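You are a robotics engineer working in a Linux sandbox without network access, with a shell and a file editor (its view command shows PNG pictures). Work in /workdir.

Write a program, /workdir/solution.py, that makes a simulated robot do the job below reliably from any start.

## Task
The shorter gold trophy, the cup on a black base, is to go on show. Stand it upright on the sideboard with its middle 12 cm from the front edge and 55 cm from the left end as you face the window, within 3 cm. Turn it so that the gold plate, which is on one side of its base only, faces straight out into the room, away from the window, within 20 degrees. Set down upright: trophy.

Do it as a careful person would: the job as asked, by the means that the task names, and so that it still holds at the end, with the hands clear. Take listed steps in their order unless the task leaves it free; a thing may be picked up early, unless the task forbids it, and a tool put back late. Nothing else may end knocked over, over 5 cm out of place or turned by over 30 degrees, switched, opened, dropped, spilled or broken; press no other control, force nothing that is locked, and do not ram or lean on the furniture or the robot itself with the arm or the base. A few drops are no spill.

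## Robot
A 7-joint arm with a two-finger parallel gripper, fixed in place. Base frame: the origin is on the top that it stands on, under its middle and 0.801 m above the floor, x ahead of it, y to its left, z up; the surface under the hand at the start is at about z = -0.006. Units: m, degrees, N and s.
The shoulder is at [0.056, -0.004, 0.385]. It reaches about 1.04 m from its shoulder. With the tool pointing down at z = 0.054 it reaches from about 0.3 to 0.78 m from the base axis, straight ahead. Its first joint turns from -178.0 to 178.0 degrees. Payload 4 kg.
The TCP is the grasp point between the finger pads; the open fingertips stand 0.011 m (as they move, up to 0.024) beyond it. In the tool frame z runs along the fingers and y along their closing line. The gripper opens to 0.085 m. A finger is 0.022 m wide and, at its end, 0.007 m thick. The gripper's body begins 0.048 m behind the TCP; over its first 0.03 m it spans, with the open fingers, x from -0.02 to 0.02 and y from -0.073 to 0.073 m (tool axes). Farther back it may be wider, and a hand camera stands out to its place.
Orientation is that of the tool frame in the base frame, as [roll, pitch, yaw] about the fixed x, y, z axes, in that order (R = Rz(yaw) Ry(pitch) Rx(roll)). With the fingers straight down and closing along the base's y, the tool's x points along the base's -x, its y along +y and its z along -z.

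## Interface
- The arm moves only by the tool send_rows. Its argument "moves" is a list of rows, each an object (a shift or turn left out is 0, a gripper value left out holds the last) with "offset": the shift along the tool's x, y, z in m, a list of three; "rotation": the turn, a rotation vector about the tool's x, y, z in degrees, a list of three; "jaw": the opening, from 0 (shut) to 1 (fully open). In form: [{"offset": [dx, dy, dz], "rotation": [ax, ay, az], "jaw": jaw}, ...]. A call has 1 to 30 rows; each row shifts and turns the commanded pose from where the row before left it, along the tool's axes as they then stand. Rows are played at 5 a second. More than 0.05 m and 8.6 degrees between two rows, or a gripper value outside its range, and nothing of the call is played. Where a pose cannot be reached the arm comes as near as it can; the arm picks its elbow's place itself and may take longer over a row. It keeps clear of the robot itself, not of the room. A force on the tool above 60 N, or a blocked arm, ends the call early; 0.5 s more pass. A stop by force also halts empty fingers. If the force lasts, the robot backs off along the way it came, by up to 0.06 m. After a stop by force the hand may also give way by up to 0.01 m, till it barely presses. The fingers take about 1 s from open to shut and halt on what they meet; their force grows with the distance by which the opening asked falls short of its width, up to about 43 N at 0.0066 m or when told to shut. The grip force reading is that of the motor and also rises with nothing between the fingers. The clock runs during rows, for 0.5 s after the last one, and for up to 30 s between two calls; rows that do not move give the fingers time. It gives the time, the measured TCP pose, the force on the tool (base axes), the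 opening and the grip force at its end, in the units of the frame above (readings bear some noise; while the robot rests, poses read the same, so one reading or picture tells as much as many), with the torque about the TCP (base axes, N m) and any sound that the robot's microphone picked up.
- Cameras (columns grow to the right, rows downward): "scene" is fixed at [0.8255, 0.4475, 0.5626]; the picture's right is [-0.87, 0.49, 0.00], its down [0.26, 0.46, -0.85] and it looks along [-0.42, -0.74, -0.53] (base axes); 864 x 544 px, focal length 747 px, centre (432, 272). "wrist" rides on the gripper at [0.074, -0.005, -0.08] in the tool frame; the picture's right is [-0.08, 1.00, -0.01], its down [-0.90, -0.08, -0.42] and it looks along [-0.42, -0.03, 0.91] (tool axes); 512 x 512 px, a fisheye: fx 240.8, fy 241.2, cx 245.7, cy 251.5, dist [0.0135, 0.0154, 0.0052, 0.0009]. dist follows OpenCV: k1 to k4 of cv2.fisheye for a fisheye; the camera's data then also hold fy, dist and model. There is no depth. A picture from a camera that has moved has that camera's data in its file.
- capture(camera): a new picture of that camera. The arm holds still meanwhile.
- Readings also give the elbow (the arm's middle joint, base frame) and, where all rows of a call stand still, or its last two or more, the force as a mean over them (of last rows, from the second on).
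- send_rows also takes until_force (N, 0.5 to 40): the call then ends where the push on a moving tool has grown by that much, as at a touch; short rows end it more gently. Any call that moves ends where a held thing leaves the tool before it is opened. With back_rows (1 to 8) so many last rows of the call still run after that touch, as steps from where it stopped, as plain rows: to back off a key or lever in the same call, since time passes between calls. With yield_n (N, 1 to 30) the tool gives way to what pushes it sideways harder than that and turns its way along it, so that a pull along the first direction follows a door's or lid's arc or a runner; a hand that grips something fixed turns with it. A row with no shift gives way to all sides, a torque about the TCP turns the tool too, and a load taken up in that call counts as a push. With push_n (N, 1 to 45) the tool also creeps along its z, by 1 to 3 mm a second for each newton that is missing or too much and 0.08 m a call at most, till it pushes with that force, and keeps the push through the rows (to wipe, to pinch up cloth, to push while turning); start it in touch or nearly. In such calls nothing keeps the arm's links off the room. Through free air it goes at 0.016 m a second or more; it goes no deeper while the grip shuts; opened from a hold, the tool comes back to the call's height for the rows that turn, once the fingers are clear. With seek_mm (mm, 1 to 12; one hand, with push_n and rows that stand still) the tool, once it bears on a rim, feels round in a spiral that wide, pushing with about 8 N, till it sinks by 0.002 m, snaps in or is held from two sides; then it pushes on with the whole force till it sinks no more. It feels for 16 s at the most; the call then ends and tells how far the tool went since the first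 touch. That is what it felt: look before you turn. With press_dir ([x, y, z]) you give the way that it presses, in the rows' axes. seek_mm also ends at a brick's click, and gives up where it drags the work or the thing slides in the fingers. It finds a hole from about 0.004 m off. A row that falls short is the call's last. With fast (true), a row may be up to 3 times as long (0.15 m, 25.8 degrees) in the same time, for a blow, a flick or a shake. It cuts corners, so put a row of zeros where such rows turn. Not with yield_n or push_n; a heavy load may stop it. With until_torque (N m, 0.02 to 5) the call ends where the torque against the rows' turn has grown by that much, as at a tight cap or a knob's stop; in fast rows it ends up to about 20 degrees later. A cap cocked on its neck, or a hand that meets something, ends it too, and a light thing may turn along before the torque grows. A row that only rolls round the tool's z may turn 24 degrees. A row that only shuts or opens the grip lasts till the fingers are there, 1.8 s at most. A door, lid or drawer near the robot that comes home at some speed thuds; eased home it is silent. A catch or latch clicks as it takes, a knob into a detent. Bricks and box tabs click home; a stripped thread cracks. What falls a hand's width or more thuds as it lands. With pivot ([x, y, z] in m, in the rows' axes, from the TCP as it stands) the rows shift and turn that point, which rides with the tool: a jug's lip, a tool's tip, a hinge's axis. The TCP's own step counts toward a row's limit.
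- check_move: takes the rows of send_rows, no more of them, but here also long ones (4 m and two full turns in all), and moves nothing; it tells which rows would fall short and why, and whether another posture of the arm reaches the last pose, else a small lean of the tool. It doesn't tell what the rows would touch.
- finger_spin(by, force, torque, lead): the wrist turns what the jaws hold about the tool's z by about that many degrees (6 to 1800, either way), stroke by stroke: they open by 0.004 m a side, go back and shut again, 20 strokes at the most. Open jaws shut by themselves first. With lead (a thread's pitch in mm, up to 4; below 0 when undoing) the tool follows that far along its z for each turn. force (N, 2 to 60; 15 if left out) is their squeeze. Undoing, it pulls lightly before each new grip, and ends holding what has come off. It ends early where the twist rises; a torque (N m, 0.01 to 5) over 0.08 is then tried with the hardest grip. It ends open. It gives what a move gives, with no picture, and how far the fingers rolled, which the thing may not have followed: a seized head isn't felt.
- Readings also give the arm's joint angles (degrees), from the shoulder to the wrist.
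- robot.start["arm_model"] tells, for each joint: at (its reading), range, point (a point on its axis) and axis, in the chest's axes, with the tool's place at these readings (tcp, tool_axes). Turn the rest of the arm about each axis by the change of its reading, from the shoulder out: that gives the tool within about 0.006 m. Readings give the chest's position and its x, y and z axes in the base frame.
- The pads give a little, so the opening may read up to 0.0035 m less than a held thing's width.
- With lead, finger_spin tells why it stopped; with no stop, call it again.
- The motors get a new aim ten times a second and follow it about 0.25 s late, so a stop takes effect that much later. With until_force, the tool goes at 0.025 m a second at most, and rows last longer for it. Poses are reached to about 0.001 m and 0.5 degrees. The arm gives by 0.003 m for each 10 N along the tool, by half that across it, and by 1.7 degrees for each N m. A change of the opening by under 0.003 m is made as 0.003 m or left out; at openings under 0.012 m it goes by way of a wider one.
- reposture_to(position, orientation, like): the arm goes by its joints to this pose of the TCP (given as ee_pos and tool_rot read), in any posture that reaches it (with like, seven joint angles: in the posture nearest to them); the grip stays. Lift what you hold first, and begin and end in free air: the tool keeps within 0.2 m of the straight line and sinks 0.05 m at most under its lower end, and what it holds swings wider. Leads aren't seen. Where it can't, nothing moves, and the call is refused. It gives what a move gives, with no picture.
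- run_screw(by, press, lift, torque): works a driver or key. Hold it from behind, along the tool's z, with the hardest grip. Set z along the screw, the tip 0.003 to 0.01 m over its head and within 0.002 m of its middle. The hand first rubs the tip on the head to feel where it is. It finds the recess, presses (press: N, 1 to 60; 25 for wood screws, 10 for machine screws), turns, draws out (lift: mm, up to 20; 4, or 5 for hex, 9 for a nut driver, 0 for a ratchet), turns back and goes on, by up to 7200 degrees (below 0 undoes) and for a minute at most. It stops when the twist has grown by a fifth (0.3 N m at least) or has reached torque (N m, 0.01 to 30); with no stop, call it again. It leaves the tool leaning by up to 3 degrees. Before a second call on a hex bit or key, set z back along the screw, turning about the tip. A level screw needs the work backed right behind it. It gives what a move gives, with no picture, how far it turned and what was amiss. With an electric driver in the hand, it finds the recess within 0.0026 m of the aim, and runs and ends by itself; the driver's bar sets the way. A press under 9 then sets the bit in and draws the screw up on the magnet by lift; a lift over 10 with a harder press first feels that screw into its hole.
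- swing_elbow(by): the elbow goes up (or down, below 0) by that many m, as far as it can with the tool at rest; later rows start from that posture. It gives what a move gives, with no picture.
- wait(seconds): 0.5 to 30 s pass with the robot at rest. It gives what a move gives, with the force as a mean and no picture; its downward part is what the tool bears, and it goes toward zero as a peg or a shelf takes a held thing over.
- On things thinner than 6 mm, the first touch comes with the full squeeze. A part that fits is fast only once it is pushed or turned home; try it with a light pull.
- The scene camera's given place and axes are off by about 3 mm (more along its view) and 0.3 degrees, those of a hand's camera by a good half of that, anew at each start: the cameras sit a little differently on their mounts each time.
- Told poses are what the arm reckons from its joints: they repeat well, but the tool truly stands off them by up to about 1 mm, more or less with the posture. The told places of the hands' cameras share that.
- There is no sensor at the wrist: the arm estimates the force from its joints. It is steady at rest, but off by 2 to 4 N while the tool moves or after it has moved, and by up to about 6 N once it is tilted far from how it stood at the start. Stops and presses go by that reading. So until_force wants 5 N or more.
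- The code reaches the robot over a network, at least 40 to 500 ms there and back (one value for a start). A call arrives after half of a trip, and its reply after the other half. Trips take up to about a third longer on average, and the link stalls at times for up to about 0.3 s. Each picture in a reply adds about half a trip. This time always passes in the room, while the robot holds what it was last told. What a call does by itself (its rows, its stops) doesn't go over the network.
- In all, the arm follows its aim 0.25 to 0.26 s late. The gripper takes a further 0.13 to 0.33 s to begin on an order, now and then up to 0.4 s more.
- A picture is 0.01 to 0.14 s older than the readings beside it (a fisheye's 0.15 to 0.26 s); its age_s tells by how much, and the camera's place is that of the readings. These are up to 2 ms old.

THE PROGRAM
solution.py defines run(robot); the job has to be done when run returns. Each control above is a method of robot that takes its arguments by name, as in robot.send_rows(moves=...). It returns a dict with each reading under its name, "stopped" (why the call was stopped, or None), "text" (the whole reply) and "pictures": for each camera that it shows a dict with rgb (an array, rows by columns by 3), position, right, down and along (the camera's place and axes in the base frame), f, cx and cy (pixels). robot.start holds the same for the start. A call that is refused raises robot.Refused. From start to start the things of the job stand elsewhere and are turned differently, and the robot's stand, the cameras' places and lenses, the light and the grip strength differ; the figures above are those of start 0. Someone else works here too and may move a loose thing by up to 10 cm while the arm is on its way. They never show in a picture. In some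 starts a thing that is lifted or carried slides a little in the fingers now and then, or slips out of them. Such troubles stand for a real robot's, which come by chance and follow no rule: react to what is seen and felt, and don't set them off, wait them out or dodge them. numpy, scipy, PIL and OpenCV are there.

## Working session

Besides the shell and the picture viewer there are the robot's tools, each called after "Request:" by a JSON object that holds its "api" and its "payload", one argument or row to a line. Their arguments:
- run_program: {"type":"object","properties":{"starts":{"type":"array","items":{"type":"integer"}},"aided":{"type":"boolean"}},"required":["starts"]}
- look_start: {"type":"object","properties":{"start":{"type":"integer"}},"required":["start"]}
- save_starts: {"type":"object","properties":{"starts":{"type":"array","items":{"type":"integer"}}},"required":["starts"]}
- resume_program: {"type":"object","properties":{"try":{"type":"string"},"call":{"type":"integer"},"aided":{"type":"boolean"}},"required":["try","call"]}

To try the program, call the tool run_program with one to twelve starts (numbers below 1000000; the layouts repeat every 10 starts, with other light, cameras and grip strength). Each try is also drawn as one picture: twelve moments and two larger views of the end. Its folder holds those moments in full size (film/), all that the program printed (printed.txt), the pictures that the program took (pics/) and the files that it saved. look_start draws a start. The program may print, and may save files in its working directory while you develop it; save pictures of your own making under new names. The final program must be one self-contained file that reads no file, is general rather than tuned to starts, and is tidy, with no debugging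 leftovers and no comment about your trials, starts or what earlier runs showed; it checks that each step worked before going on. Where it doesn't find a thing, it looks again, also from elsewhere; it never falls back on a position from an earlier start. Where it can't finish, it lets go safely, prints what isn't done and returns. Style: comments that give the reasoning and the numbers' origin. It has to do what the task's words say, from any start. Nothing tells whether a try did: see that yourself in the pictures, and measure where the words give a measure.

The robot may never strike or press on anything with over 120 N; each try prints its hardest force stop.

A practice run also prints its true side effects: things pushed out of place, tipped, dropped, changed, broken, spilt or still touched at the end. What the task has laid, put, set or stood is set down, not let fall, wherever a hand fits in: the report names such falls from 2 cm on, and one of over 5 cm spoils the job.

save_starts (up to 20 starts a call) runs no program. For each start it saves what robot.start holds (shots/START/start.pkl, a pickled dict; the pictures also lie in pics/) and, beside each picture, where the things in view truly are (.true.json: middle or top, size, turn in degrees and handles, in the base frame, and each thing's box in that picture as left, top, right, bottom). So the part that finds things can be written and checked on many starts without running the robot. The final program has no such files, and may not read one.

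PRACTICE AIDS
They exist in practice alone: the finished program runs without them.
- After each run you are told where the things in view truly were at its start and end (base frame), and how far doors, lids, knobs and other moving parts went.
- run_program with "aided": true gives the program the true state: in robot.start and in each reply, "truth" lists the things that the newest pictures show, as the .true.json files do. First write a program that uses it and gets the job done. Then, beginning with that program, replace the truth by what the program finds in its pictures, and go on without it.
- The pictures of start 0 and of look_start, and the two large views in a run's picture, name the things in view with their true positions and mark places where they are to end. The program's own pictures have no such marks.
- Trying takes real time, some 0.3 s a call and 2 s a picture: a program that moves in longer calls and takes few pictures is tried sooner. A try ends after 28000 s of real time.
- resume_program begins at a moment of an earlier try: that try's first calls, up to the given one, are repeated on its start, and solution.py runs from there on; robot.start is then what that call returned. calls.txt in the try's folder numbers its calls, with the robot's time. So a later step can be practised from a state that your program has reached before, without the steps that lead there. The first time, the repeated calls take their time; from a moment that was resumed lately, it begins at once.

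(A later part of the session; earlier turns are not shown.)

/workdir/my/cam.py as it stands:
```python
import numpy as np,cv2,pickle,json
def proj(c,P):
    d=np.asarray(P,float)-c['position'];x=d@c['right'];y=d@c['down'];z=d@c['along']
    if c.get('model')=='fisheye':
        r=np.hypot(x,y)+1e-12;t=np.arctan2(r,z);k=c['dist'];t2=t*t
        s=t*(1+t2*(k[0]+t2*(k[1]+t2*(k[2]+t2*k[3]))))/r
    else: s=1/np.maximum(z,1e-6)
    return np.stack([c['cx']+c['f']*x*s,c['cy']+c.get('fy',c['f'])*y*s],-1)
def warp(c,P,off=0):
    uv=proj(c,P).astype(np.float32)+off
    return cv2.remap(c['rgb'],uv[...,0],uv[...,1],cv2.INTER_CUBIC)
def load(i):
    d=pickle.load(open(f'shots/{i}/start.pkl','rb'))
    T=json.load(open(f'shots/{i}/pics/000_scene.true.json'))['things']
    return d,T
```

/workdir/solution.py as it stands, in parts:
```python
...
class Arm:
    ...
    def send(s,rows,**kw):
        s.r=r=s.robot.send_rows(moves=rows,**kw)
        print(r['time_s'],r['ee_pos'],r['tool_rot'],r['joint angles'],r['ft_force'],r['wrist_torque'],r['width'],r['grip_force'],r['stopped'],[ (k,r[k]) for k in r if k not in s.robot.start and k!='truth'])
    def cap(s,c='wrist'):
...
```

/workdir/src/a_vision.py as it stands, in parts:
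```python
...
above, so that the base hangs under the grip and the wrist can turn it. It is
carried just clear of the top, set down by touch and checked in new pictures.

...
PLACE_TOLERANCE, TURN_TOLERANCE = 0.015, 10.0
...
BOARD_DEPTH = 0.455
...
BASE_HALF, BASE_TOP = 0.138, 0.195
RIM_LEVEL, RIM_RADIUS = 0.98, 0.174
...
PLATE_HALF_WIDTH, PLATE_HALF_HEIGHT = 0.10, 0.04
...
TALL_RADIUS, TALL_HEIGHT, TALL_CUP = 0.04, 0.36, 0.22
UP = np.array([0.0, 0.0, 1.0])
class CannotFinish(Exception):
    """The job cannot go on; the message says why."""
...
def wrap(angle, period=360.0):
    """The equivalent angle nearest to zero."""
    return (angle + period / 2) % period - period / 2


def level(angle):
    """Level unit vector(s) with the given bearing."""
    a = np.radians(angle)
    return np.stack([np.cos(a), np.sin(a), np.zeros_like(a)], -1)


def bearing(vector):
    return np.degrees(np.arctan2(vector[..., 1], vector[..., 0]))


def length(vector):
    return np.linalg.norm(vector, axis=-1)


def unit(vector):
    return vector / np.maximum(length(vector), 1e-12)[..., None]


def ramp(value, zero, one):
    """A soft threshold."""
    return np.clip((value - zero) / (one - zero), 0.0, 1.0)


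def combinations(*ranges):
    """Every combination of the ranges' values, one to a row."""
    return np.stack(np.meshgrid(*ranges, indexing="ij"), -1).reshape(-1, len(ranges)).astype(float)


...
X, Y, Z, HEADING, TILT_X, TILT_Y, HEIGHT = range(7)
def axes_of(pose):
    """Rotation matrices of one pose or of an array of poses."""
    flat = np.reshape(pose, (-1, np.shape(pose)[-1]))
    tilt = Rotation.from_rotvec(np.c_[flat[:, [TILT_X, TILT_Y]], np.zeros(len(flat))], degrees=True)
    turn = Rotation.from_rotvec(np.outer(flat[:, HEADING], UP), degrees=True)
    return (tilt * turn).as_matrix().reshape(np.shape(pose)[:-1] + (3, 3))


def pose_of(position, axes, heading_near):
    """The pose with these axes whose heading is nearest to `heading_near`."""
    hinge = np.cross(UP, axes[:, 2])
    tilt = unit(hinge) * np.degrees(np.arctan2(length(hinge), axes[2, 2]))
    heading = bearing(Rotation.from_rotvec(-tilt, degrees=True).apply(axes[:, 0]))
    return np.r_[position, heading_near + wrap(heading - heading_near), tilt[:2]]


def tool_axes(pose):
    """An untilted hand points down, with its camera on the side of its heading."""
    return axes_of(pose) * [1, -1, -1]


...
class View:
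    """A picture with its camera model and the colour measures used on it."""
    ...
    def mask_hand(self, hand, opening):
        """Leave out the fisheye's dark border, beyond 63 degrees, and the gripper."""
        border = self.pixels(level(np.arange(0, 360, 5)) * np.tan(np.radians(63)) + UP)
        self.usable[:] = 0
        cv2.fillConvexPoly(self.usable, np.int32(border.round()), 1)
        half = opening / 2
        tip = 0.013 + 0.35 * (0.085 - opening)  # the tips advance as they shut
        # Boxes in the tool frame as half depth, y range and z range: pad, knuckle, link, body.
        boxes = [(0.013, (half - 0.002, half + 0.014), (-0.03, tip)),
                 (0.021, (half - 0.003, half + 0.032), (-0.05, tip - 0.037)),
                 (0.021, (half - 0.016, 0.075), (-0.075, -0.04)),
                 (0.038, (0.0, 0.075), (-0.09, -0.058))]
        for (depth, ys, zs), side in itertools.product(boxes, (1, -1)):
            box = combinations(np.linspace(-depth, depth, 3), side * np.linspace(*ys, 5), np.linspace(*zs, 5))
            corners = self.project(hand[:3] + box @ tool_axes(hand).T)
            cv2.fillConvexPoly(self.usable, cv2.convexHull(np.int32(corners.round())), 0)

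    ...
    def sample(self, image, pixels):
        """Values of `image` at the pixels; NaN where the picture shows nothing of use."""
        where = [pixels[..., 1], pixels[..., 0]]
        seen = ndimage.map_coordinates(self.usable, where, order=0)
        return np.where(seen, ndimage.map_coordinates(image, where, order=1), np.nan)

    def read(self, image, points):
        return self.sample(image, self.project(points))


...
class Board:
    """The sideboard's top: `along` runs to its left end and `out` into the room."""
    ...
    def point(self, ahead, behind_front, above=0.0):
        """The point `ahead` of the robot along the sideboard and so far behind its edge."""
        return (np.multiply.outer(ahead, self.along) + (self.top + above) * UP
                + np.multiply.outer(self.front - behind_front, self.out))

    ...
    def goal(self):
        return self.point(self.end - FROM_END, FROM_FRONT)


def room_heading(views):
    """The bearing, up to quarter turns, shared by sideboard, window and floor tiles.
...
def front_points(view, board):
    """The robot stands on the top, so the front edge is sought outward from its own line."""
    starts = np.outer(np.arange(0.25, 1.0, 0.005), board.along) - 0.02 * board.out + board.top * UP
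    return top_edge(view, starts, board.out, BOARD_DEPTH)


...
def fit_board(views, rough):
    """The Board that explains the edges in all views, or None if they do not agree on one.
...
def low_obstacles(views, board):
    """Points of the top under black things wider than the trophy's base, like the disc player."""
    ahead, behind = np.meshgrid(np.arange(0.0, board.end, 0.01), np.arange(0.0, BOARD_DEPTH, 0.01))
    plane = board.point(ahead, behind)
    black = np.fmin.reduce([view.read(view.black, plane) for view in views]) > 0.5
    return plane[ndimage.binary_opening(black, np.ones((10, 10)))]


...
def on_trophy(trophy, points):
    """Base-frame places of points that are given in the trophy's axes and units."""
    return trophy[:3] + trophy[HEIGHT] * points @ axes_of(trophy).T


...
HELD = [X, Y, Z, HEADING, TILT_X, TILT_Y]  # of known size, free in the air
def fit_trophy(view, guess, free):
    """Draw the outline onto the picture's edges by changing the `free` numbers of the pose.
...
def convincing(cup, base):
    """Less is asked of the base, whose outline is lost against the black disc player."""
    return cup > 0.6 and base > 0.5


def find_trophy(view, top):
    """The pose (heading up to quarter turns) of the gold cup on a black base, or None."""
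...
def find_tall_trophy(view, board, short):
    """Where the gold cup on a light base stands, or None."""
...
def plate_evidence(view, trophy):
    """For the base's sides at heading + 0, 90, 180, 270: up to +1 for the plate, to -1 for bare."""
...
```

View /workdir/my/w.png

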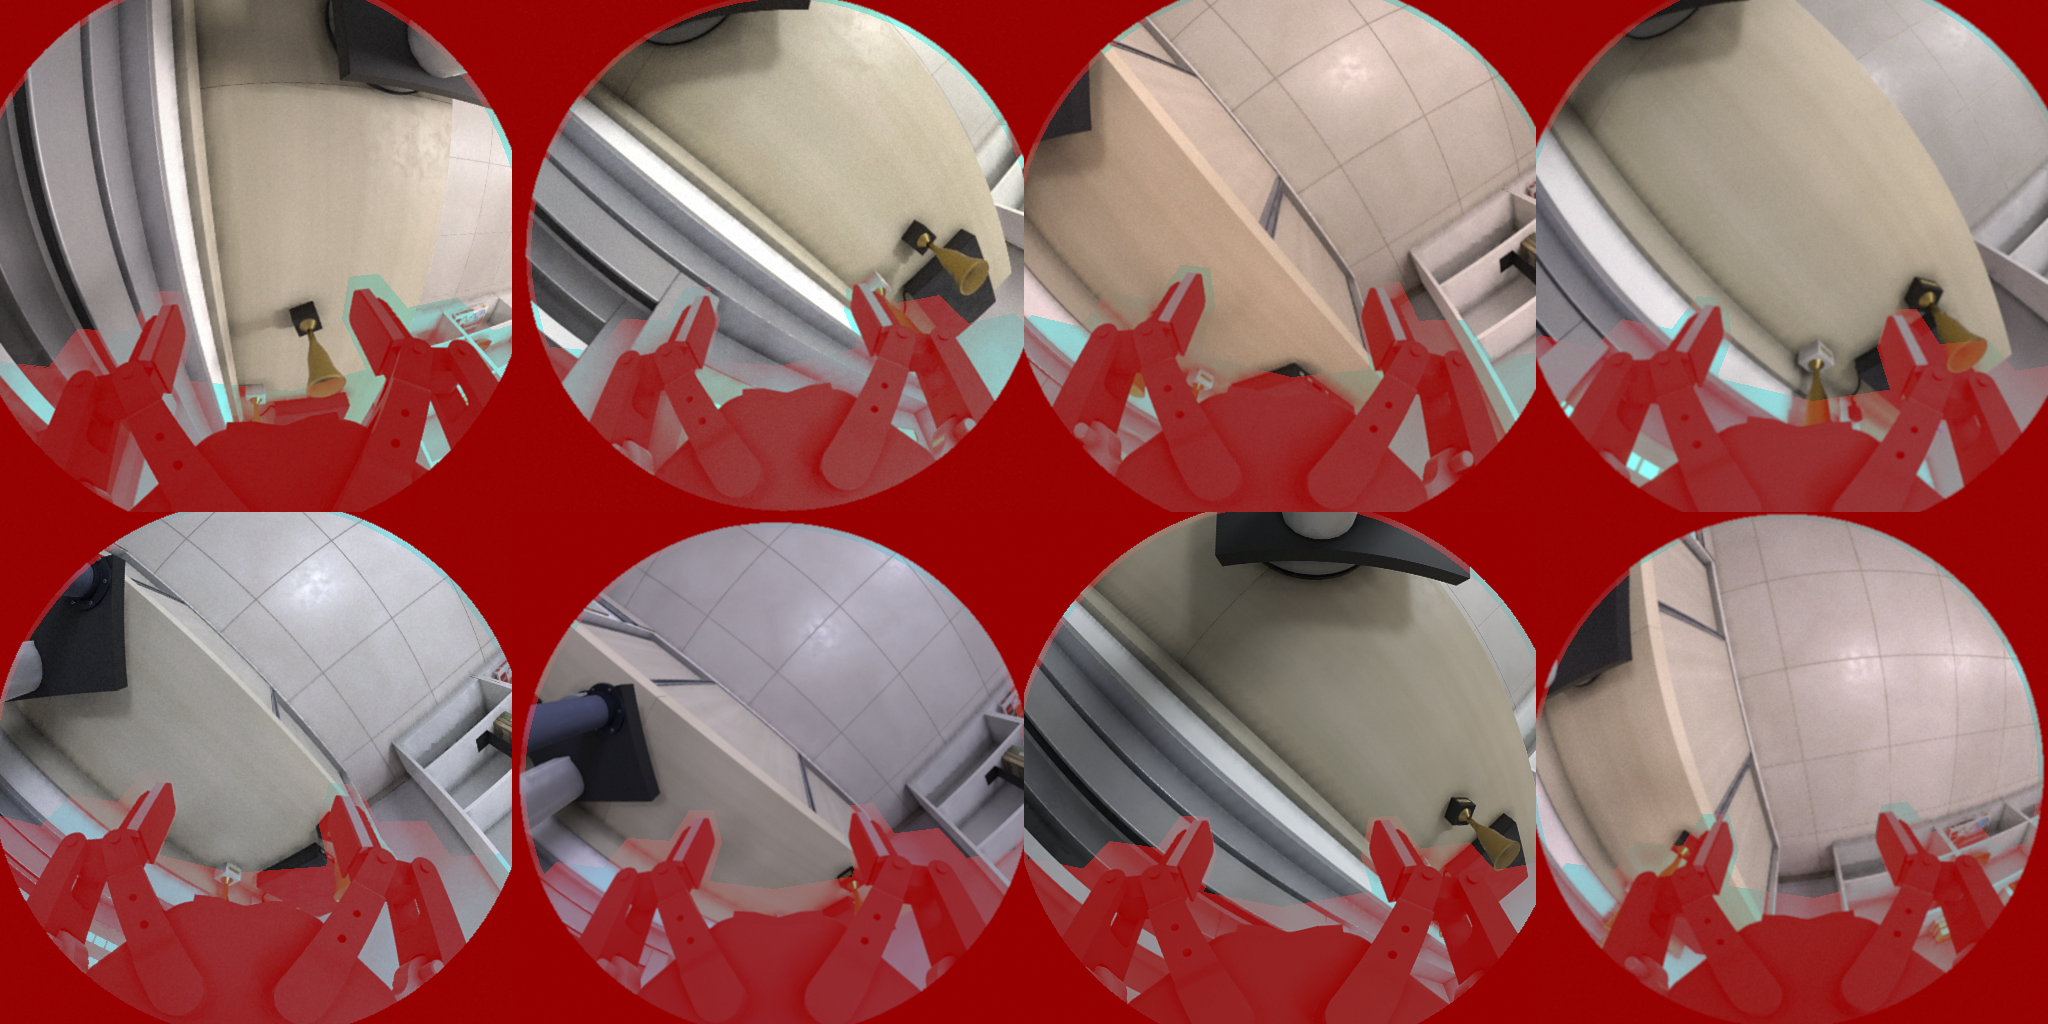

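```bash
cd /workdir; python3 - <<'E'
s=open('src/a_vision.py').read()
s=s.replace("tip = 0.013 + 0.35","tip = 0.011 + 0.3")
s=s.replace("""[(0.013, (half - 0.002, half + 0.014), (-0.03, tip)),
                 (0.021, (half - 0.003, half + 0.032), (-0.05, tip - 0.037)),
                 (0.021, (half - 0.016, 0.075), (-0.075, -0.04)),
                 (0.038, (0.0, 0.075), (-0.09, -0.058))]""","""[(0.012, (half - 0.002, half + 0.012), (-0.03, tip)),
                 (0.016, (half - 0.003, half + 0.032), (-0.05, tip - 0.041)),
                 (0.02, (half - 0.016, 0.075), (-0.075, -0.048)),
                 (0.038, (0.0, 0.075), (-0.09, -0.066))]""")
open('src/a_vision.py','w').write(s)
E
cat > src/b_arm.py <<'E'


# ------------------------------------------------------------------- the arm

def straight(start, end, step=0.04, turn=8.0):
    """Poses, one to a row, from `start` to `end`, easing in and out."""
    change = end - start
    rows = max(length(change[:3]) / step, (abs(change[HEADING]) + length(change[TILT_X:TILT_Y + 1])) / turn)
    pace = np.r_[0.3, 0.7, np.ones(max(int(np.ceil(rows)) - 2, 0)), 0.7, 0.3]
    return start + np.outer(pace.cumsum() / pace.sum(), change)


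class Arm:
    """Moves the hand through poses, and keeps the elbow up, away from the window."""

    def __init__(self, robot):
        self.robot, self.reading = robot, robot.start
        model = robot.start["arm_model"]
        shoulder, elbow, wrist = (np.array(model["point"][joint]) for joint in (1, 3, 5))
        self.upper_arm, self.forearm = length(elbow - shoulder), length(wrist - elbow)
        self.hand_length = length(model["tcp"] - wrist)
        self.shoulder = np.r_[model["point"][0][:2], shoulder[Z]] + robot.start["chest position"]
        self.first_view = View(robot.start["pictures"]["wrist"], self.pose, self.opening)
        self.camera_place = (self.first_view.origin - self.pose[:3]) @ tool_axes(self.pose)
        self.camera_axes = tool_axes(self.pose).T @ self.first_view.axes

    @property
    def pose(self):
        """The hand's pose; the joints tell which way round its heading is wound."""
        axes = Rotation.from_euler("xyz", self.reading["tool_rot"], degrees=True).as_matrix()
        joints = self.reading["joint angles"]
        return pose_of(self.reading["ee_pos"], axes * [1, -1, -1], joints[0] - joints[2] + joints[6])

    @property
    def opening(self):
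        return self.reading["width"]

    def bends(self, poses):
        """Joints 4, 6 and 7 (elbow, wrist and roll) at these poses, with the elbow up."""
        axes = tool_axes(poses)
        fingers = axes[..., 2]
        to_wrist = poses[..., :3] - self.hand_length * fingers - self.shoulder
        a, b, c = self.upper_arm, self.forearm, length(to_wrist)
        elbow = np.arccos(np.clip((c * c - a * a - b * b) / (2 * a * b), -1, 1))
        slope = np.arcsin(to_wrist[..., Z] / c) - np.arccos(np.clip((b * b + c * c - a * a) / (2 * b * c), -1, 1))
        forearm = level(bearing(to_wrist)) * np.cos(slope)[..., None] + UP * np.sin(slope)[..., None]
        hinge = unit(np.cross(forearm, fingers))
        roll = np.degrees(np.arctan2((axes[..., 0] * hinge).sum(-1), -(axes[..., 1] * hinge).sum(-1)))
        wound = poses[..., HEADING] - bearing(to_wrist)
        wrist = np.arccos(np.clip((forearm * fingers).sum(-1), -1, 1))
        return np.degrees(elbow), np.degrees(wrist), wound + wrap(roll - wound)

    def ease(self, poses):
        """Degrees left in the tightest joint before it nears its end, where the arm would swing its elbow out."""
        elbow, wrist, roll = self.bends(poses)
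        return np.min([elbow - 25, 118 - elbow, wrist - 15, 100 - wrist, 135 - np.abs(roll)], 0)

    def eyes(self, poses):
        return poses[..., :3] + tool_axes(poses) @ self.camera_place

    def would_see(self, poses, points):
        """For each pose, whether the open hand's camera would show all the points."""
        local = (points - self.eyes(poses)[:, None]) @ tool_axes(poses) @ self.camera_axes
        view = self.first_view
        return np.isfinite(view.sample(view.light, view.pixels(local))).all(1)

    def send(self, rows, **options):
        """Play the rows; False if they were stopped early."""
        for first in range(0, len(rows), 30):
            self.reading = self.robot.send_rows(moves=rows[first:first + 30], **options)
            if self.reading["stopped"]:
                return False
        return True

    def follow(self, poses, **options):
        """Move through the poses; False if stopped early."""
        poses = np.vstack([self.pose, poses])
        axes = tool_axes(poses)
        rows = [{"offset": ((poses[i + 1, :3] - poses[i, :3]) @ axes[i]).tolist(),
                 "rotation": Rotation.from_matrix(axes[i].T @ axes[i + 1]).as_rotvec(degrees=True).tolist()}
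                for i in range(len(poses) - 1)]
        # Two still rows let the arm settle, as a picture is up to 0.26 s older than its pose.
        return self.send(rows + [{"offset": [0, 0, 0]}] * 2, **options)

    def travel(self, *stations):
        """Move through free air and check the arrival."""
        for station in stations:
            if not self.follow(straight(self.pose, station)):
                raise CannotFinish(f"the arm was stopped on its way ({self.reading['stopped']})")
            self.raise_elbow()
        if length(self.pose[:3] - stations[-1][:3]) > 0.02:
            raise CannotFinish("the arm did not reach where it was sent")

    def raise_elbow(self):
        to_wrist = self.pose[:3] - self.hand_length * tool_axes(self.pose)[:, 2] - self.shoulder
        sideways = (self.reading["elbow"] - self.shoulder) @ level(bearing(to_wrist) + 90)
        if abs(sideways) > 0.06 and self.ease(self.pose) > 0:
            self.reading = self.robot.swing_elbow(by=0.2)

    def set_jaw(self, jaw):
        """Move the fingers in small steps, so that they do not flick the cup."""
        self.send([{"jaw": float(j)} for j in np.linspace(min(self.opening / 0.085, 1.0), jaw, 9)[1:]]
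                  + [{"jaw": jaw}] * 2)

    def look(self):
        return View(self.robot.capture(camera="wrist")["pictures"]["wrist"], self.pose, self.opening)

    def look_from_room(self):
        return View(self.robot.capture(camera="scene")["pictures"]["scene"])
E
cat > src/c_job.py <<'E'


# ------------------------------------------------------------------- the job

# Balls (x, y, z, radius in the tool frame) that hold the open fingers, the body and
# wrist, and the two cameras, from the robot's description and its pictures.
HAND_BALLS = np.array(
    [(0, side * y, z, r) for side in (1, -1)
     for y, z, r in ((0.047, 0.0, 0.017), (0.055, -0.03, 0.024), (0.05, -0.065, 0.028))]
    + [(0, 0, z, r) for z, r in ((-0.095, 0.047), (-0.14, 0.06), (-0.2, 0.05), (-0.26, 0.06), (-0.31, 0.07))]
    + [(0.085, 0, -0.1, 0.033), (0.055, 0.025, -0.16, 0.035), (0.055, -0.025, -0.16, 0.035)])

OVERHEAD = TALL_HEIGHT + 0.05  # a TCP height at which the hand clears everything on the top
GRIP_DEPTH = 0.007  # the rim sits this far behind the TCP, a little above the pads' middle
HOVER = 0.06        # over the grip: the fingertips then clear the rim by over 3 cm
LIFT = 0.015        # the top is flat and bare, so the tall cup needs no more air under it


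def raised(poses, by):
    return poses + by * np.eye(np.shape(poses)[-1])[Z]


def leaning(toward, lean):
    """The tilt that swings the fingers by `lean` degrees toward the bearing `toward`."""
    return level(toward - 90)[..., :2] * np.asarray(lean)[..., None]


def carried(hand, trophy, places):
    """The hand's poses that bring the trophy, held as it is now, to the poses `places`."""
    turns = axes_of(places) @ axes_of(trophy).T
    return np.array([pose_of(place[:3] + turn @ (hand[:3] - trophy[:3]), turn @ axes_of(hand),
                             hand[HEADING] + place[HEADING] - trophy[HEADING])
                     for place, turn in zip(places, turns)])


class Job:
    """What is known of the room, and the steps of the job."""

    def __init__(self, robot):
        self.robot, self.arm = robot, Arm(robot)
        self.board = None
        self.low_things = np.zeros((0, 3))
        self.tall = None          # foot of the taller trophy
        self.trophy = None        # pose of the shorter one
        self.plate = np.zeros(4)  # evidence for the plate on each side of its base
        self.at_cup = False       # the fingers are round the cup

    # What the pictures tell

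    def note(self, view, precise=True):
        """Take in a picture; tells whether it shows the trophy standing on the top."""
        seen = find_trophy(view, self.board.top)
        tall = find_tall_trophy(view, self.board, seen if seen is not None else self.trophy)
        if tall is not None:
            self.tall = tall
        if seen is None:
            return False
        unmoved = False
        if self.trophy is not None:
            turned = wrap(seen[HEADING] - self.trophy[HEADING], 90)
            seen[HEADING] = self.trophy[HEADING] + turned
            # The cameras agree to about 1 cm and 3 degrees; beyond that, someone has moved it.
            unmoved = length(seen[:2] - self.trophy[:2]) < 0.018 and abs(turned) < 8
        self.plate = self.plate * unmoved + plate_evidence(view, seen)
        if precise or not unmoved:
            self.trophy = seen
        return True

    def open_sides(self):
        """The sides of the base that may still bear the plate."""
        sides = np.flatnonzero(self.plate > (0.5 if self.plate.max() > 0.5 else -0.7))
        return sides if len(sides) else np.arange(4)

    def turns_needed(self):
        """The turn that faces each of the open sides to the room."""
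        return wrap(self.board.heading + 90 - self.trophy[HEADING] - 90 * self.open_sides())

    def off_goal(self):
        return length((self.trophy[:3] - self.board.goal())[:2])

    def on_show(self):
        return (self.plate.max() > 0.5 and self.off_goal() < PLACE_TOLERANCE
                and np.abs(self.turns_needed()).max() < TURN_TOLERANCE)

    # Getting about

    def clearance(self, poses, mind_cup=True):
        """The hand's least distance from the wall, the top's low things and the trophies."""
        balls = poses[..., None, :3] + HAND_BALLS[:, :3] @ np.swapaxes(tool_axes(poses), -1, -2)

        def from_cylinder(foot, radius, height):
            aside, above = length((balls - foot)[..., :2]) - radius, balls[..., Z] - foot[Z] - height
            return np.hypot(np.maximum(aside, 0), np.maximum(above, 0))

        gaps = [BOARD_DEPTH - self.board.behind_front(balls), balls[..., Z] - self.board.top - 0.08]
        if self.tall is not None:
            gaps.append(from_cylinder(self.tall, TALL_RADIUS, TALL_HEIGHT))
        if mind_cup and self.trophy is not None:
            gaps.append(from_cylinder(self.trophy[:3], RIM_RADIUS * self.trophy[HEIGHT], self.trophy[HEIGHT]))
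        return (np.min(gaps, 0) - HAND_BALLS[:, 3]).min(-1)

    def overlook(self, ahead, behind_front, lean):
        """A pose high over the top from which the camera looks along it."""
        heading = self.board.heading
        return np.r_[self.board.point(ahead, behind_front, OVERHEAD), heading, leaning(heading, lean)]

    def go_to(self, end):
        """Take the shortest of a few routes that keeps clear of everything."""
        start = self.arm.pose
        ways_round = [np.r_[shift, 0, 0, 0] for shift in (0.06 * UP, 0.1 * self.board.out + 0.04 * UP,
                                                          0.04 * UP - 0.1 * self.board.along)]
        routes = [[start, *leave, *middle, *arrive, end]
                  for leave in [[]] + [[start + shift] for shift in ways_round]
                  for middle in ([], [self.overlook(0.55, 0.1, 20)])
                  for arrive in [[]] + [[end + shift] for shift in ways_round]]
        ends = np.array([start, end])
        least_gap = min(0.025, self.clearance(ends).min() - 0.003)
        least_ease = min(0, self.arm.ease(ends).min()) - 3
        for route in sorted(routes, key=lambda r: length(np.diff(r, axis=0)[:, :3]).sum() + 0.02 * len(r)):
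            way = np.concatenate([np.linspace(a, b, 30) for a, b in zip(route, route[1:])])
            if self.clearance(way).min() > least_gap and self.arm.ease(way).min() > least_ease:
                return self.arm.travel(*route[1:])
        raise CannotFinish("there is no clear way for the hand")

    # Measuring the sideboard

    def survey(self):
        room = View(self.robot.start["pictures"]["scene"])
        # The robot stands on the narrow top, right of the work. So of the room's four
        # directions, the one nearest to where the fixed camera looks leads to the left end.
        watched = room.origin - room.axes[:, 2] * (room.origin[Z] - 0.1) / room.axes[Z, 2]
        toward_work = bearing(watched)
        self.board = Board(toward_work + wrap(room_heading([room, self.arm.first_view]) - toward_work, 90))

        # The hand may start close to the window. It comes over the robot's own line
        # first, and only there swings its cameras round.
        start, first = self.arm.pose, self.overlook(0.55, 0.0, 30)
        roll = np.clip(self.arm.bends(start)[2], -110, 110)
        self.arm.travel(np.r_[self.board.point(0.48, 0.0, OVERHEAD), self.board.heading + roll, 0, 0], first)

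        views, fitted = [], None
        # Places as (ahead, behind the front edge, lean), far apart for a good cross bearing.
        places = [(0.55, 0.03, 30), (0.8, 0.1, 45), (0.62, 0.28, 35), (0.9, 0.04, 50), (0.7, 0.18, 30), (0.85, 0.2, 50)]
        while fitted is None:
            views.append(self.arm.look())
            edge = np.concatenate([front_points(view, self.board) for view in views])
            if len(edge):
                self.board.front = np.median(edge @ self.board.out)
                fitted = fit_board(views, self.board) if len(views) >= 4 else None
            if fitted is None:
                if not places:
                    raise CannotFinish("the sideboard's front edge and left end were not found")
                ahead, behind_front, lean = places.pop(0)
                self.arm.travel(self.overlook(ahead, behind_front if len(edge) else 0.0, lean))
        self.board = fitted
        self.low_things = low_obstacles(views, self.board)
        self.note(room, precise=False)
        for view in [self.arm.first_view] + views:
            self.note(view)

    # Looking the trophy over

    def viewpoint(self, sides, used):
        """A pose that shows as many of these sides of the base as can be, unlike the `used` ones."""
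        trophy = self.trophy
        around, distance, height, swivel, lean = combinations(
            np.arange(0, 360, 15), (0.08, 0.14, 0.2), (0.06, 0.12), np.arange(-180, 180, 30), (0, 12, 24, 36, 48)).T
        places = trophy[:3] + level(around) * distance[:, None] + np.outer(trophy[HEIGHT] + height, UP)
        radial = bearing(places - self.arm.shoulder)
        poses = np.c_[places, radial + wrap(around + swivel - radial), leaning(radial, lean)]
        poses = poses[(self.arm.ease(poses) > 3) & (self.clearance(poses) > 0.035)]
        hull = np.concatenate([0.25 * level(np.arange(0, 360, 45)) + share * UP for share in (0, 0.4, 0.7, 1.03)])
        poses = poses[self.arm.would_see(poses, on_trophy(trophy, hull))]
        if not len(poses):
            return None
        eyes = self.arm.eyes(poses)
        sight = eyes - trophy[:3]
        normals = level(trophy[HEADING] + 90 * sides)
        facing = (sight @ normals.T - BASE_HALF * trophy[HEIGHT]) / length(sight)[:, None]
        pixels = facing * 2 * PLATE_HALF_HEIGHT * trophy[HEIGHT] * self.arm.first_view.lens["f"] / length(sight)[:, None]
        worth = (ramp(pixels, 2.5, 4.0) + 0.1 * ramp(pixels, 4.0, 6.0)).sum(1)
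        for eye in used:
            worth[length(eyes - eye) < 0.07] = 0
        effort = length(poses[:, :3] - self.arm.pose[:3]) + np.abs(poses[:, HEADING] - self.arm.pose[HEADING]) / 400
        best = np.argmax(worth - 0.2 * effort)
        return poses[best] if worth[best] > 0.4 else None

    def search(self):
        """Find the trophy afresh, from here, with the fixed camera or from high over the top."""
        if self.note(self.arm.look()) or self.note(self.arm.look_from_room(), precise=False):
            return
        for place in ((0.55, 0.15, 25), (0.72, 0.03, 30), (0.5, 0.28, 10), (0.6, -0.1, 20)):
            self.go_to(self.overlook(*place))
            if self.note(self.arm.look()) or self.note(self.arm.look_from_room(), precise=False):
                return
        raise CannotFinish("no gold cup on a black base is seen standing on the sideboard")

    def inspect(self, expected_sides=None):
        """Look round the base till the plate's side is known, or no other side can be seen.

        Three bare sides are enough to plan with, but the job counts as done only once
        the plate itself has been seen.
        """
        used = []
        for _ in range(5):
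            sides = self.open_sides()
            seems_done = self.off_goal() < PLACE_TOLERANCE and np.abs(self.turns_needed()).min() < TURN_TOLERANCE
            if len(sides) == 1 and (self.plate.max() > 0.5 or not seems_done):
                return
            pose = self.viewpoint(sides if used or expected_sides is None else expected_sides, used)
            if pose is None:
                return
            self.go_to(pose)
            used.append(self.arm.eyes(pose))
            self.search()

    # Planning the grip and the carry

    def track(self, turn):
        """Upright poses of the trophy from where it is to the goal, bowed round what is in the way."""
        start = np.r_[self.trophy[:2], self.board.top]
        way = self.board.goal() - start
        share = np.linspace(0, 1, 13)
        things = self.low_things
        if self.tall is not None:
            things = np.r_[things, self.tall + TALL_RADIUS * level(np.arange(0, 360, 20))]

        def room(line):
            gaps = np.minimum(self.board.behind_front(line), BOARD_DEPTH - self.board.behind_front(line))
            if len(things):
                gaps = np.minimum(gaps, cKDTree(things).query(line)[0])
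            # The base's corners sweep 4 cm; 3 cm beyond that is room enough.
            return -(np.minimum(gaps - 0.07, 0) ** 2).sum()

        line = max((start + np.outer(share, way) + np.outer(bow * np.sin(np.pi * share), np.cross(UP, unit(way)))
                    for bow in (0, 0.03, -0.03, 0.06, -0.06, 0.12, -0.12)), key=room)
        # Most of the turn comes late, once the hand has left the wall and the other trophy.
        return np.c_[line, self.trophy[HEADING] + turn * share ** 2, np.zeros((len(share), 2))]

    def plan_grip(self):
        """The pose in which to take the cup, and the turn to give it.

        The hand leans only about its closing line, so both pads stay flat against the rim.
        Where no grip allows the whole turn, part of it is left for a second grip.
        """
        rim = on_trophy(self.trophy, RIM_LEVEL * UP)
        roll, lean = combinations(np.arange(-130, 131, 10), np.arange(-45, 46, 5)).T
        heading = bearing(rim - self.arm.shoulder) + roll
        grips = np.c_[np.tile(rim, (len(roll), 1)), heading, leaning(heading, lean)]
        grips[:, :3] += GRIP_DEPTH * tool_axes(grips)[..., 2]

        def strain(poses):
            gap, ease = self.clearance(poses, mind_cup=False).min(), self.arm.ease(poses).min()
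            return np.inf if gap < 0.006 or ease < 0 else 1500 * max(0.035 - gap, 0) + max(10 - ease, 0)

        options = []
        for whole in self.turns_needed():
            for turn in (whole, whole - 360 * np.sign(whole), whole / 2, 0.0):
                left_over = abs(wrap(whole - turn))
                options.append((turn, raised(self.track(turn), LIFT), (40 + 0.1 * left_over) * (left_over > 1)))
        best, least = None, np.inf
        for grip, tilt in zip(grips, np.abs(lean)):
            reaching = strain(np.linspace(grip, raised(grip, HOVER), 3))
            for turn, track, penalty in options:
                cost = tilt + 0.04 * abs(turn) + penalty
                if cost + reaching < least:
                    cost += max(reaching, strain(carried(grip, self.trophy, track)))
                    if cost < least:
                        best, least = (grip, turn), cost
        if best is None:
            raise CannotFinish("the trophy stands where the hand cannot take it safely")
        return best

    # Handling

    def take(self, grip):
        """Come down over the cup and grip its rim; False if it is not, or no longer, there."""
        planned = self.trophy
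        self.go_to(raised(grip, HOVER))
        # The second look is taken with the fingertips just over the rim.
        for height in (0.03, 0.0):
            if not self.note(self.arm.look()):
                return False
            shift = on_trophy(self.trophy, RIM_LEVEL * UP) - on_trophy(planned, RIM_LEVEL * UP)
            if length(shift) > 0.015 or abs(self.trophy[HEADING] - planned[HEADING]) > 8:
                return False
            self.at_cup = True
            aim = raised(grip, height) + np.r_[shift, 0, 0, 0]
            if not self.arm.follow(straight(self.arm.pose, aim, step=0.005), until_force=8):
                return False
        self.arm.set_jaw(0.0)
        return self.grips_rim()

    def grips_rim(self):
        return abs(self.arm.opening - 2 * RIM_RADIUS * self.trophy[HEIGHT]) < 0.006 and self.arm.reading["grip_force"] > 5

    def see_held(self, hand_before):
        """Follow the trophy from where it was when the hand was at `hand_before`; False if the hold is failing."""
        hand = self.arm.pose
        self.trophy = np.r_[carried(self.trophy, hand_before, hand[None])[0], self.trophy[HEIGHT]]
        if not self.grips_rim():
            return False
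        seen, cup, base = fit_trophy(self.arm.look(), self.trophy, HELD)
        if not convincing(cup, base):
            return False
        self.trophy = seen
        # The pads end about 0.017 m beyond the TCP; the rim is not left to slide near there.
        return (on_trophy(seen, RIM_LEVEL * UP) - hand[:3]) @ tool_axes(hand)[:, 2] < 0.009

    def carry(self, turn):
        """Lift the cup and take it to the goal in stages, looking each time at how it hangs."""
        track = raised(self.track(turn), LIFT)
        progress = np.cumsum(length(np.diff(track[:, :3], axis=0)) / 0.15 + np.abs(np.diff(track[:, HEADING])) / 90)
        for stage in [track[:1]] + np.split(track[1:], np.flatnonzero(np.diff(progress // 1)) + 1):
            hand = self.arm.pose
            stations = np.vstack([hand, carried(hand, self.trophy, stage)])
            if self.clearance(stations, mind_cup=False).min() < 0 or self.arm.ease(stations).min() < -12:
                return
            # About 5 cm and 25 degrees a second: the cup hangs from two points and must not swing.
            steps = np.diff(stations, axis=0)
            rows = np.r_[0, np.cumsum(np.maximum(length(steps[:, :3]) / 0.01, np.abs(steps[:, HEADING:]).sum(1) / 5))]
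            eased = rows[-1] * (1 - np.cos(np.linspace(0, np.pi, int(1.3 * rows[-1]) + 5)[1:])) / 2
            moved = self.arm.follow(np.stack([np.interp(eased, rows, column) for column in stations.T], 1))
            if not (self.see_held(hand) and moved):
                return

    def lower(self):
        """Lower the held cup till the top is felt to bear it."""
        expected = raised(self.arm.pose, self.board.top - self.trophy[Z])
        for _ in range(3):
            # The force reading wanders by up to 4 N, so a stop well above the top is not yet the touch.
            self.arm.follow(straight(self.arm.pose, raised(expected, -0.008), step=0.0015), until_force=5)
            if self.arm.pose[Z] < expected[Z] + 0.004 or not self.grips_rim():
                break

    def let_go(self):
        """Set down what is held, open, and take the hand up clear of the cup."""
        if not self.at_cup:
            return
        if self.grips_rim():
            self.lower()
        self.arm.set_jaw(1.0)
        self.trophy[[Z, TILT_X, TILT_Y]] = self.board.top, 0, 0
        clear = self.arm.pose
        clear[Z] = on_trophy(self.trophy, RIM_LEVEL * UP)[Z] + HOVER - GRIP_DEPTH
        self.arm.follow(straight(self.arm.pose, clear, step=0.012))
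        self.at_cup = False

    def do(self):
        self.survey()
        if self.trophy is None:
            self.search()
        self.inspect()
        for _ in range(10):
            if self.on_show():
                return
            grip, turn = self.plan_grip()
            final_heading = self.trophy[HEADING] + turn
            if self.take(grip):
                self.carry(final_heading - self.trophy[HEADING])
            self.let_go()
            self.search()
            sides = self.open_sides()
            if self.off_goal() < PLACE_TOLERANCE:
                self.plate[:] = 0  # the result is judged by new pictures alone
            self.inspect(sides)
        if not self.on_show():
            raise CannotFinish("the trophy is still not in its place with the plate to the room")


def run(robot):
    job = Job(robot)
    try:
        job.do()
    except (CannotFinish, robot.Refused) as trouble:
        print(f"Not done, the trophy is not on show: {trouble}.")
        job.let_go()
        return
    place = job.trophy[:3]
    print(f"Done: the trophy stands {100 * job.board.behind_front(place):.1f} cm from the front edge and "
          f"{100 * (job.board.end - place @ job.board.along):.1f} cm from the left end, "
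          f"its plate {abs(job.turns_needed()[0]):.0f} degrees from straight out.")
E
cat > src/dev.py <<'E'


# ---- development wrapper (not part of the final program)
import pickle, traceback
np.set_printoptions(precision=4, suppress=True, linewidth=200)
_run = run
class Spy:
    def __init__(s, robot):
        s._r = robot; s.start = robot.start; s.Refused = robot.Refused; s.log = [('start', {}, robot.start)]; s.state = robot.start
    def __getattr__(s, name):
        def call(**kw):
            r = getattr(s._r, name)(**kw)
            t = [x for x in r.get('truth', []) if x['name'] == 'trophy' and x['size'][2] < .25]
            t = (t[0]['centre'], t[0]['yaw'], t[0]['tilt'], t[0]['foot_top_z']) if t else ''
            if name == 'capture':
                r['state'] = {k: v for k, v in s.state.items() if k != 'pictures'}
                print(len(s.log), 'cap', kw['camera'], t)
            else:
                s.state = r
                extra = [(k, r[k]) for k in r if k not in s.start and not k.startswith(('joints allow', 'mean force', 'stopped', 'truth'))]
                print(len(s.log), name, len(kw.get('moves', [])), r['time_s'], r['ee_pos'], np.round(r['joint angles']).astype(int), 'F', r['ft_force'], r['width'], r['grip_force'], (r['stopped'] or '')[:90], extra or '', t)
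            s.log.append((name, kw, r))
            return r
        return call
def _wrap(cls, name, show):
    f = getattr(cls, name)
    def g(self, *a, **k):
        r = f(self, *a, **k); print('   >', name, show(self, r)); return r
    setattr(cls, name, g)
_wrap(Job, 'note', lambda j, r: f'{r} {j.trophy} plate {j.plate.round(2)} tall {j.tall}')
_wrap(Job, 'see_held', lambda j, r: f'{r} {j.trophy} rim {(on_trophy(j.trophy, RIM_LEVEL * UP) - j.arm.pose[:3]) @ tool_axes(j.arm.pose)}')
_wrap(Job, 'survey', lambda j, r: f'heading {j.board.heading:.2f} front {j.board.front:.4f} end {j.board.end:.4f} top {j.board.top:.4f} goal {j.board.goal()} low {len(j.low_things)}')
_wrap(Job, 'plan_grip', lambda j, r: f'{r} gap {j.clearance(r[0], False):.3f}')
_wrap(Arm, 'travel', lambda a, r: f'bends {np.round(a.bends(a.pose))}')
def run(robot):
    spy = Spy(robot)
    try:
        _run(spy)
    except Exception:
        print(traceback.format_exc())
    pickle.dump(spy.log, open('log.pkl', 'wb'))
    print(' \n' * 1400)
E
cat > my/build.sh <<'E'
cd /workdir; cat src/a_vision.py src/b_arm.py src/c_job.py > src/core.py
if [ "$1" = dev ]; then cat src/core.py src/dev.py $2 > solution.py; else cp src/core.py solution.py; fi
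python3 -c "import solution"
E
sh my/build.sh dev; cat > my/t2.py <<'E'
import sys;sys.path[:0]=['my','src']
from core import *
from cam import load
for i in range(20):
    room=View(load(i)[0]['pictures']['scene'])
    w=room.origin - room.axes[:, 2] * (room.origin[Z] - 0.1) / room.axes[Z, 2];print(i,w.round(2),round(bearing(w)-[-1,44,41,43,47,45,45,7,44,49][i%10]),end='; ')
E
python3 my/t2.py
```

```text
0 [ 0.46 -0.2   0.1 ] -22; 1 [0.55 0.21 0.1 ] -23; 2 [0.48 0.14 0.1 ] -24; 3 [0.44 0.3  0.1 ] -8; 4 [0.6  0.43 0.1 ] -12; 5 [0.52 0.27 0.1 ] -18; 6 [0.54 0.12 0.1 ] -32; 7 [0.36 0.23 0.1 ] 26; 8 [0.56 0.25 0.1 ] -20; 9 [0.34 0.25 0.1 ] -13; 10 [ 0.44 -0.1   0.1 ] -11; 11 [0.56 0.3  0.1 ] -16; 12 [0.59 0.16 0.1 ] -25; 13 [0.68 0.33 0.1 ] -17; 14 [0.57 0.45 0.1 ] -9; 15 [0.6  0.38 0.1 ] -12; 16 [0.3  0.22 0.1 ] -8; 17 [0.4  0.21 0.1 ] 20; 18 [0.52 0.19 0.1 ] -24; 19 [0.5  0.25 0.1 ] -23; 
```

Request:
{"api": "run_program", "payload": {
  "starts": [0,3],
  "aided": true
}}

```text
start 0: the program ran to its end; ended at 312 s after 131 calls; force stops 0; side effects: none; picture: runs/005_start0/film.png
truly, at the start (base frame, m): trophy middle [0.531, -0.16, 0.085], turned 109.0 degrees; sideboard top top [0.114, -0.081, -0.006], turned 179.0 degrees
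truly, at the end (base frame, m): trophy middle [0.534, -0.161, 0.085], turned 109.0 degrees; sideboard top top [0.114, -0.081, -0.006], turned 179.0 degrees; trophy middle [0.796, -0.277, 0.147], turned 179.0 degrees

start 3: the program ran to its end; ended at 27 s after 12 calls; force stops 0; side effects: none; picture: runs/005_start3/film.png
truly, at the start (base frame, m): trophy middle [0.592, 0.537, 0.096], turned -102.0 degrees; sideboard top top [0.128, 0.011, -0.001], turned -137.0 degrees; trophy middle [0.758, 0.339, 0.161], turned -137.0 degrees
truly, at the end (base frame, m): trophy middle [0.592, 0.537, 0.096], turned -102.0 degrees; sideboard top top [0.128, 0.011, -0.001], turned -137.0 degrees; disc player power button middle [0.639, 0.604, 0.029], slid to -0.0 (shut 0.0, open 0.003); disc player play button middle [0.664, 0.628, 0.029], slid to -0.0 (shut 0.0, open 0.003); trophy middle [0.758, 0.339, 0.161], turned -137.0 degrees; disc player eject button middle [0.728, 0.687, 0.029], slid to -0.0 (shut 0.0, open 0.003)
truly, parts that move: disc player power button slides from 0 (shut) to 3 (open) mm: -0 at the start, -0 to -0 on the way, -0 at the end; disc player play button slides from 0 (shut) to 3 (open) mm: -0 at the start, -0 to -0 on the way, -0 at the end; disc player eject button slides from 0 (shut) to 3 (open) mm: -0 at the start, -0 to -0 on the way, -0 at the end
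```

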